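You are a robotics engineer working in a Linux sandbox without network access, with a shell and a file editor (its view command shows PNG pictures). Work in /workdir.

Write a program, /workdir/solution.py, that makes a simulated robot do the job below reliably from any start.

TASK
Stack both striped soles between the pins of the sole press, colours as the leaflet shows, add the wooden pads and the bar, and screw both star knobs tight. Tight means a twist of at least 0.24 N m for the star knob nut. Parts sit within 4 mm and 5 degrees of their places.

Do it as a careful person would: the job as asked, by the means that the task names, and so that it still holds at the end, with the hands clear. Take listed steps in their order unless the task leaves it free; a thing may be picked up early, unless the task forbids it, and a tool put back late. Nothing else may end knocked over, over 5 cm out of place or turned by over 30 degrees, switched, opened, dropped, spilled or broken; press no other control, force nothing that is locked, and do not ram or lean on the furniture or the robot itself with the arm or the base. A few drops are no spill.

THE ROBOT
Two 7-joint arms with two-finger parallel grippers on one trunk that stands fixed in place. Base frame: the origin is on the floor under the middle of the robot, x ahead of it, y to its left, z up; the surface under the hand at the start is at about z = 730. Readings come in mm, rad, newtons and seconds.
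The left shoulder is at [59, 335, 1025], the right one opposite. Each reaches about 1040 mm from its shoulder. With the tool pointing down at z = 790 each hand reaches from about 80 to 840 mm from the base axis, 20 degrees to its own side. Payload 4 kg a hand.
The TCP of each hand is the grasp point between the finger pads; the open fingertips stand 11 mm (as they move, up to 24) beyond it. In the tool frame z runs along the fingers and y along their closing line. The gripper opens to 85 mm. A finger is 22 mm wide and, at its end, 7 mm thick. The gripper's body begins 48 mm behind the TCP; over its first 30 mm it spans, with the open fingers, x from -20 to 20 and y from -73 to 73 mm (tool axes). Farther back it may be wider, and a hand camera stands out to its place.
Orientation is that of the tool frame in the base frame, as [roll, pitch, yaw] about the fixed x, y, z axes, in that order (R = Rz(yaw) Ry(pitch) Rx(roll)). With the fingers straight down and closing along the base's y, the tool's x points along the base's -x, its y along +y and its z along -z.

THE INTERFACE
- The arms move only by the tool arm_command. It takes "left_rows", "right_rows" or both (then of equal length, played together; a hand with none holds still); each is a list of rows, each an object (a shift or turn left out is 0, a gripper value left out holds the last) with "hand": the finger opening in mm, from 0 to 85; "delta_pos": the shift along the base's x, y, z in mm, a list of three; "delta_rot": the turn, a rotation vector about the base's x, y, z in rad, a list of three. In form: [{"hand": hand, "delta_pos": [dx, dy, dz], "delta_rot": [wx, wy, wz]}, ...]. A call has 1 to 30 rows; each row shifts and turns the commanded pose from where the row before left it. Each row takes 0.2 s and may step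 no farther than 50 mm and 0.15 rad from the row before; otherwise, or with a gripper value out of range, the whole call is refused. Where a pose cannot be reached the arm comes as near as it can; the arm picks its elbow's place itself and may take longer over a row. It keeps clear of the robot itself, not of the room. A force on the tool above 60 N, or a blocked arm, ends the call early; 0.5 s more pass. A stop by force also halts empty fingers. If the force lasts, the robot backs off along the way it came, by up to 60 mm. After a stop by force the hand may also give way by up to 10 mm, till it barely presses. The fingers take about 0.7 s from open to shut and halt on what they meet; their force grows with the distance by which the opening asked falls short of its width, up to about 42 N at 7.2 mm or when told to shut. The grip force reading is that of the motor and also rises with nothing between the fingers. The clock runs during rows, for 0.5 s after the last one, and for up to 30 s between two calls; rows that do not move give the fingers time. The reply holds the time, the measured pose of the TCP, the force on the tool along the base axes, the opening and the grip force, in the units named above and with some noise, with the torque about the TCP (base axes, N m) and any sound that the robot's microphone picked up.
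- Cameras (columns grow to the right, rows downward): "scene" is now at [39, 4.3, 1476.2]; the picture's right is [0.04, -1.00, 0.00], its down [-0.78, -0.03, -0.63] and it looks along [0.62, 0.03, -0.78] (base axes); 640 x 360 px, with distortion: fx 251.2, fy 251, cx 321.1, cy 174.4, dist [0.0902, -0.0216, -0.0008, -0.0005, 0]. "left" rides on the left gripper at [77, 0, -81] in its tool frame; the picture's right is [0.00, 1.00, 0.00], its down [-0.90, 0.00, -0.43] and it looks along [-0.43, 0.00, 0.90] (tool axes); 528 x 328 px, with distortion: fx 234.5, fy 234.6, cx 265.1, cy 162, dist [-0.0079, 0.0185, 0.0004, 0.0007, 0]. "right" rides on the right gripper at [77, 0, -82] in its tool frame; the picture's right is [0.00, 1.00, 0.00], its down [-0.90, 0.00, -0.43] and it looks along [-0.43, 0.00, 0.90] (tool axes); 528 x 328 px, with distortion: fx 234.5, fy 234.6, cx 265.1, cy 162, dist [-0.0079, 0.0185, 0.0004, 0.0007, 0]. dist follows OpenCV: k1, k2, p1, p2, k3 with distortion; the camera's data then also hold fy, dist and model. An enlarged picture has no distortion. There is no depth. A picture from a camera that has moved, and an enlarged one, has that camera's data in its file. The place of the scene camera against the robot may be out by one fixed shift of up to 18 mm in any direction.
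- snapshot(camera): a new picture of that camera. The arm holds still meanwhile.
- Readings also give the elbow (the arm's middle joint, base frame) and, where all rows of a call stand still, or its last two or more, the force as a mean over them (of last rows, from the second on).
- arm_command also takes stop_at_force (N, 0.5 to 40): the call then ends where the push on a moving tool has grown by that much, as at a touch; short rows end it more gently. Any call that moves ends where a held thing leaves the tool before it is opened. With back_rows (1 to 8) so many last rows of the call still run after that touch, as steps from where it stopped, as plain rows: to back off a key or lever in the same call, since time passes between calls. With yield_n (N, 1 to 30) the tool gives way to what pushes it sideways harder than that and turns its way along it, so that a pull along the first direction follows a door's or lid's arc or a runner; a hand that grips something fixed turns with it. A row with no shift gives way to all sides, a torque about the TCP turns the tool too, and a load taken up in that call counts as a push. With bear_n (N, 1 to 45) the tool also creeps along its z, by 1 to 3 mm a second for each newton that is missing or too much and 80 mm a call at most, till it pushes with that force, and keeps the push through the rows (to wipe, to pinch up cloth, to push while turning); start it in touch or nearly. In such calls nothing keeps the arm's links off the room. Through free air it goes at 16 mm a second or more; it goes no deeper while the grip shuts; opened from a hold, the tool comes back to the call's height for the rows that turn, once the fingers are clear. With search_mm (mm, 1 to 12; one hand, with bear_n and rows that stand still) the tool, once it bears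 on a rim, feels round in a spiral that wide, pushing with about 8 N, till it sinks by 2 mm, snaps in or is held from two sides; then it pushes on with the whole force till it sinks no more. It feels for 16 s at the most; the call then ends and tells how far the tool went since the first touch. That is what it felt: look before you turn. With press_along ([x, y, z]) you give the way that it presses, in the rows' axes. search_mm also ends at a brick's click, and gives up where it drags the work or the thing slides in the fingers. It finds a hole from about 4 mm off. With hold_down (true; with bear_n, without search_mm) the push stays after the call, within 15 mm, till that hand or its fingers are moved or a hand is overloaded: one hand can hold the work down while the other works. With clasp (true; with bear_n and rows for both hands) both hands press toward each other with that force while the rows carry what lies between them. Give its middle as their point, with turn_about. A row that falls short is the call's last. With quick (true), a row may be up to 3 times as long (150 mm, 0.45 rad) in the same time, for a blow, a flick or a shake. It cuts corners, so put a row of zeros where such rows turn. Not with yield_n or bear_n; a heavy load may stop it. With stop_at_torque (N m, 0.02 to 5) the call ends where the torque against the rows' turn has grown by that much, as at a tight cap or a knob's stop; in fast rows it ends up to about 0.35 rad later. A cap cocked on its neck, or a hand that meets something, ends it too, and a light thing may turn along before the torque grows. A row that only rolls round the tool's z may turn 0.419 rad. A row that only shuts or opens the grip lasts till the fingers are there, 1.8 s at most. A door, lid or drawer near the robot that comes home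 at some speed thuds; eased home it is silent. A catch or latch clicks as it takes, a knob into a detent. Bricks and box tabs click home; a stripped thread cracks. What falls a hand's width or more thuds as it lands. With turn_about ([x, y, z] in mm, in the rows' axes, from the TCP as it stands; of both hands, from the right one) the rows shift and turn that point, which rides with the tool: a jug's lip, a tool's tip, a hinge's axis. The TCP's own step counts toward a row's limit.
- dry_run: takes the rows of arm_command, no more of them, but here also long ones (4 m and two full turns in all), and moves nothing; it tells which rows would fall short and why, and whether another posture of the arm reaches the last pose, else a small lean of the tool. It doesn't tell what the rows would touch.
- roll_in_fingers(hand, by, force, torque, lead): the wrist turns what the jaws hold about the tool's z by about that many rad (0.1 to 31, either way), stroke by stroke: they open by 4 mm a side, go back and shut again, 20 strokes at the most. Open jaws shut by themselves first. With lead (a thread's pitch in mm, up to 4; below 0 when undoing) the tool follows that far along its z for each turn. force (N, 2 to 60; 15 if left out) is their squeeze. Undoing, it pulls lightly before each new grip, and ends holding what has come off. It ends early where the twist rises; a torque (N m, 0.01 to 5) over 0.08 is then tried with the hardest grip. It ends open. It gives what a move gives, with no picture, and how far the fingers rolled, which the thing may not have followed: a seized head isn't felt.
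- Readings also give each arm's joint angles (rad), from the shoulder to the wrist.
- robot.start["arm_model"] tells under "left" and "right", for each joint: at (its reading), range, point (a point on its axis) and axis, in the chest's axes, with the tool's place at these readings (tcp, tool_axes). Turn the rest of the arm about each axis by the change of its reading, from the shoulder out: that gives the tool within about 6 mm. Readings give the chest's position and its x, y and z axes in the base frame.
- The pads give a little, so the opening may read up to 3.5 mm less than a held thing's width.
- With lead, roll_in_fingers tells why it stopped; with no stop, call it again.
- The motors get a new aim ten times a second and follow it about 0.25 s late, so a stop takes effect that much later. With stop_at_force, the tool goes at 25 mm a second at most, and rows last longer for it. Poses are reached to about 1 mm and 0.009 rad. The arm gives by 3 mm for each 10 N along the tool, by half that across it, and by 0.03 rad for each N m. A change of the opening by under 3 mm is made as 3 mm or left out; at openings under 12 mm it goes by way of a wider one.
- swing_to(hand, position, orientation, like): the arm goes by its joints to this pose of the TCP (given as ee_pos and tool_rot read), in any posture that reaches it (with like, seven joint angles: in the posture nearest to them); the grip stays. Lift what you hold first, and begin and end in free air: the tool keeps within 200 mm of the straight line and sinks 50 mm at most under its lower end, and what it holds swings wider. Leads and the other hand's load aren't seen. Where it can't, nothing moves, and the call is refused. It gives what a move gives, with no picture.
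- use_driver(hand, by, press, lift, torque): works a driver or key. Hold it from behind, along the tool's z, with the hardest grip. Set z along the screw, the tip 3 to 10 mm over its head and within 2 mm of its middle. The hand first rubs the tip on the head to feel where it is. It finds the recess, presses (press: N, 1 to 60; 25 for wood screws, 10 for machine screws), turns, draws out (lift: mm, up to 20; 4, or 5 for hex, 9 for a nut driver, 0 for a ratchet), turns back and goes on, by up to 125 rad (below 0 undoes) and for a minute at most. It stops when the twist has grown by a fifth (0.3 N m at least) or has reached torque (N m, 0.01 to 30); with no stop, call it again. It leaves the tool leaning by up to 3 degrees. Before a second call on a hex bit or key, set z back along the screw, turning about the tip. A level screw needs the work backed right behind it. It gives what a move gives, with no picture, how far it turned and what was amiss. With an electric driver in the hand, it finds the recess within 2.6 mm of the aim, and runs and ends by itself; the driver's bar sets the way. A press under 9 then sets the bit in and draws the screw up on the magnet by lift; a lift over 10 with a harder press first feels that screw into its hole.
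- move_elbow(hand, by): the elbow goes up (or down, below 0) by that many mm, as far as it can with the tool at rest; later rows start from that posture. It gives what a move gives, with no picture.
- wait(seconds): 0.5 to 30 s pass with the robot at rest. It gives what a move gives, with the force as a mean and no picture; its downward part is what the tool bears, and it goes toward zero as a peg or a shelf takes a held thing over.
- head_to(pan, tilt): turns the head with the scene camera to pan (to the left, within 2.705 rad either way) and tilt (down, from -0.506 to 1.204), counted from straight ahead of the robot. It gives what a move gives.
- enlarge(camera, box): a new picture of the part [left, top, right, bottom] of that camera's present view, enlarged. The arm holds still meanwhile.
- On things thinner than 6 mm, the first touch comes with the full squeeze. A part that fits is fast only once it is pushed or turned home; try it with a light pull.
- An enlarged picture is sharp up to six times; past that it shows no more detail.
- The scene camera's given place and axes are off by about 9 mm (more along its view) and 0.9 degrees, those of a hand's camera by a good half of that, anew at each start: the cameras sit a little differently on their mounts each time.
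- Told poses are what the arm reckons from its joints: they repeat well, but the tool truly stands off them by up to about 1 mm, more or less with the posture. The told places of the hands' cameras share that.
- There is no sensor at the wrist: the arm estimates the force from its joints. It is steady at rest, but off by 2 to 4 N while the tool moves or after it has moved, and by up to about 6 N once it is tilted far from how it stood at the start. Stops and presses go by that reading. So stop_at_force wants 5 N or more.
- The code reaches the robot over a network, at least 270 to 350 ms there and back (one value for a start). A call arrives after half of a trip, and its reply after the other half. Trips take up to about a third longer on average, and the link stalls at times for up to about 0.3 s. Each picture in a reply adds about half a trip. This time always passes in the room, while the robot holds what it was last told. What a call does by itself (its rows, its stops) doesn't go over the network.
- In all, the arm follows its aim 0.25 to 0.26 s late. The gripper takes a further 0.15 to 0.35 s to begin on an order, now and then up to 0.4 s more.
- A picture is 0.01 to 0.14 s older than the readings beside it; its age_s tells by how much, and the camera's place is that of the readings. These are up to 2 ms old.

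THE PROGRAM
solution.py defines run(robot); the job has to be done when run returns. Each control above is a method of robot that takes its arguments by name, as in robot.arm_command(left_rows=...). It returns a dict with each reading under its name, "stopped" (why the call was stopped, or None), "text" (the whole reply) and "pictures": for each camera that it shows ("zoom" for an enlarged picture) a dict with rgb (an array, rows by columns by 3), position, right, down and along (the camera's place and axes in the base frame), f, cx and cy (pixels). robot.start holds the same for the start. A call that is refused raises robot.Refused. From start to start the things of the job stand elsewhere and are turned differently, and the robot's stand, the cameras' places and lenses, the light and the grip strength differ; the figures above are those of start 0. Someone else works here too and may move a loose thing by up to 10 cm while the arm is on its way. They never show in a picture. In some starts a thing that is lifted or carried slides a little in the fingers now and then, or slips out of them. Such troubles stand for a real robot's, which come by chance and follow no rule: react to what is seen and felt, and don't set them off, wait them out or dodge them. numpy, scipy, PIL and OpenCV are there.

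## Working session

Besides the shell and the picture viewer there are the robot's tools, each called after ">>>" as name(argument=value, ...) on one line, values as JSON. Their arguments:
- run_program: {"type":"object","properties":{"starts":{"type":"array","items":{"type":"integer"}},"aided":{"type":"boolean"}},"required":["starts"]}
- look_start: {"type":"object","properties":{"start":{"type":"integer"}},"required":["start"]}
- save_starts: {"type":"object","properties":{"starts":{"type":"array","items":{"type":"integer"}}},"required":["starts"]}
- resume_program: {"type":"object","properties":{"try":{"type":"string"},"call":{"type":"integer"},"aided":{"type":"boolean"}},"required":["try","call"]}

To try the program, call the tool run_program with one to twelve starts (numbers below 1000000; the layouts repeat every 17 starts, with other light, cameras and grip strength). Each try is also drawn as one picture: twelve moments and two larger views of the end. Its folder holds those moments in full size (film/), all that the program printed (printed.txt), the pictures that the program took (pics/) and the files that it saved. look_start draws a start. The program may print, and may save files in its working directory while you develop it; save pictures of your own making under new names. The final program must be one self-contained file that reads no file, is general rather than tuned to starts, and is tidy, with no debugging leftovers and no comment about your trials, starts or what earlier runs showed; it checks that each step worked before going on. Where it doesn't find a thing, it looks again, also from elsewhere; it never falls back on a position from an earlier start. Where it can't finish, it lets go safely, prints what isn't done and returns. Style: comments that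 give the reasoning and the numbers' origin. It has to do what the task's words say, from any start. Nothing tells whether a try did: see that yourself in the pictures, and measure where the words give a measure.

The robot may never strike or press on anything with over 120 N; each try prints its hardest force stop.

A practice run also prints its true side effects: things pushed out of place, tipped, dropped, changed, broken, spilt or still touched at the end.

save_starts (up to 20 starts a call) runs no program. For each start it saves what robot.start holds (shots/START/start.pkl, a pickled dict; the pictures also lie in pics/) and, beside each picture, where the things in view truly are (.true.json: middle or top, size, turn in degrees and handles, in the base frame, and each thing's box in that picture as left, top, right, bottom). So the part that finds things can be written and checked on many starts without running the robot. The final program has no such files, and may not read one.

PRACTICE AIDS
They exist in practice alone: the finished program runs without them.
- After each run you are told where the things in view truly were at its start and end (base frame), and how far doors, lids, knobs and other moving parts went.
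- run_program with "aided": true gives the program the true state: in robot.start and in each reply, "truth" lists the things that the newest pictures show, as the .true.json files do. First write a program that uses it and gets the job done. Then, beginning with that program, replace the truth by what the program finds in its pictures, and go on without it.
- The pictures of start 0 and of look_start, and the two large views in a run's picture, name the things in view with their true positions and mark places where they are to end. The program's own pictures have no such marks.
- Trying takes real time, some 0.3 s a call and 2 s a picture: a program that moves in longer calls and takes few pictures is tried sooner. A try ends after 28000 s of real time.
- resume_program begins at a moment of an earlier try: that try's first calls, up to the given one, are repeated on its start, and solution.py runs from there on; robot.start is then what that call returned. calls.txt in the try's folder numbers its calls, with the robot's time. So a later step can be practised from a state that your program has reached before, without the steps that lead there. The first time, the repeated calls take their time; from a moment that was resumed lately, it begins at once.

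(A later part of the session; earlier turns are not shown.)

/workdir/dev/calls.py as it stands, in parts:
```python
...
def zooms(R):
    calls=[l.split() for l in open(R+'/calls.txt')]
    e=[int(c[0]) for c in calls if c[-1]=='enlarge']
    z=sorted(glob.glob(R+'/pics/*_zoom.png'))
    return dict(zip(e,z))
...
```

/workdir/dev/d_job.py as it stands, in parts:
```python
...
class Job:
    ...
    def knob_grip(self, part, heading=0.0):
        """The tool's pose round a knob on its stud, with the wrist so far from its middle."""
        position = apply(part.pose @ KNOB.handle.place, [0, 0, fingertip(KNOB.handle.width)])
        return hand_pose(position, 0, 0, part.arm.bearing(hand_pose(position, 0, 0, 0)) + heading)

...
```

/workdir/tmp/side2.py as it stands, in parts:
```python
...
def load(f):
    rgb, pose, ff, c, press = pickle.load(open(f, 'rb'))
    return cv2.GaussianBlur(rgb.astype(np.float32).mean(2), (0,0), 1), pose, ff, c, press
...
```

```bash
cd /workdir && cat > tmp/heels.py <<'E'
import sys, glob, json, cv2, numpy as np
rows=[]
for d in sys.argv[1:]:
    ps = [p for p in sorted(glob.glob(d + '/pics/*_zoom.png')) if json.load(open(p[:-4] + '.json'))['position'][2] > 1300]
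    im = cv2.imread(ps[-1]); h,w = im.shape[:2]
    c = im[int(h*0.72):, int(w*0.2):int(w*0.8)]
    c = (255*(c/255.)**0.6).astype(np.uint8)
    c = cv2.resize(c, None, fx=1200/c.shape[1], fy=1200/c.shape[1], interpolation=cv2.INTER_CUBIC)
    cv2.putText(c, d.split('/')[-1], (5,20), 0, 0.7, (0,0,255), 2)
    rows.append(c)
cv2.imwrite('tmp/heels.png', np.vstack(rows))
E
python tmp/heels.py runs/046_start161 runs/046_start163 runs/046_start167
```

```text
(no output)
```

View /workdir/tmp/heels.png

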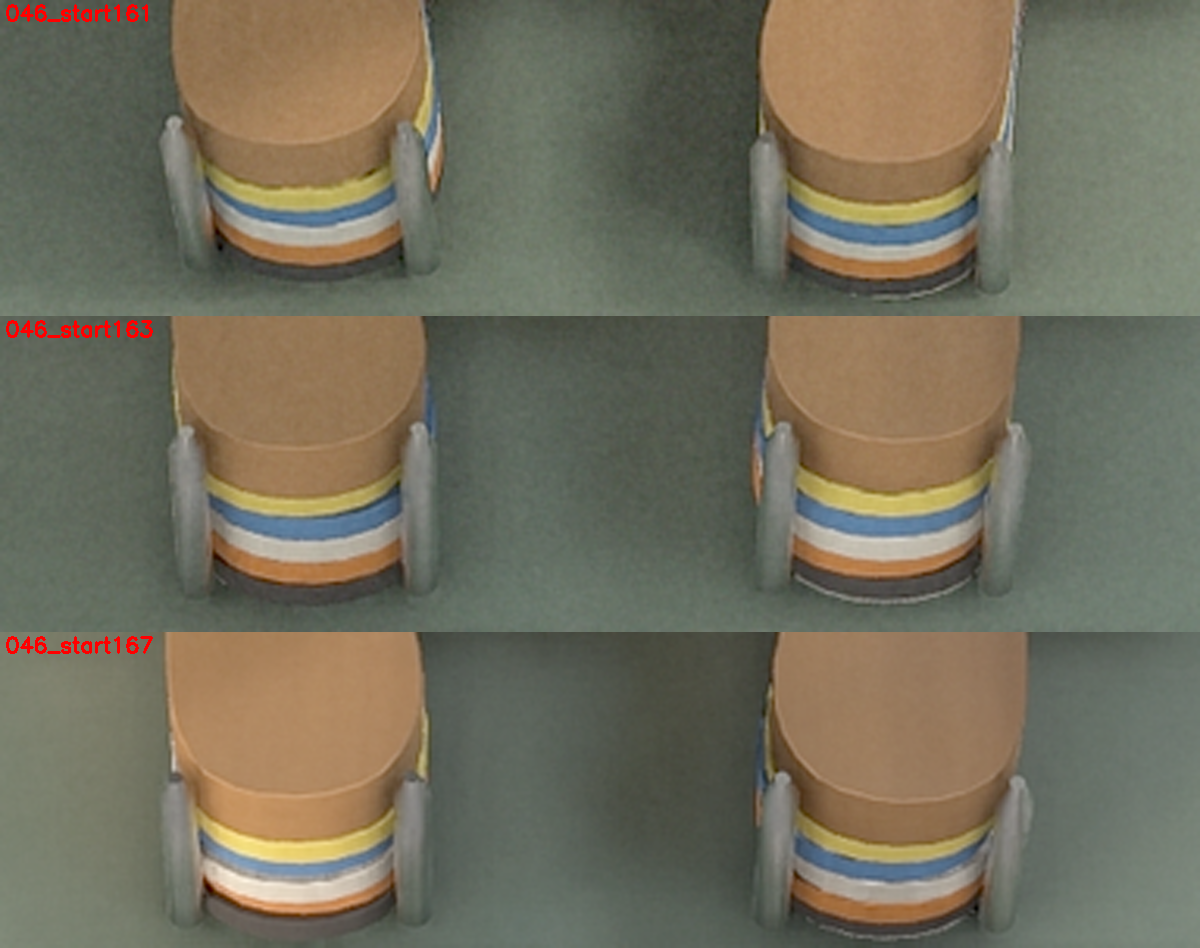

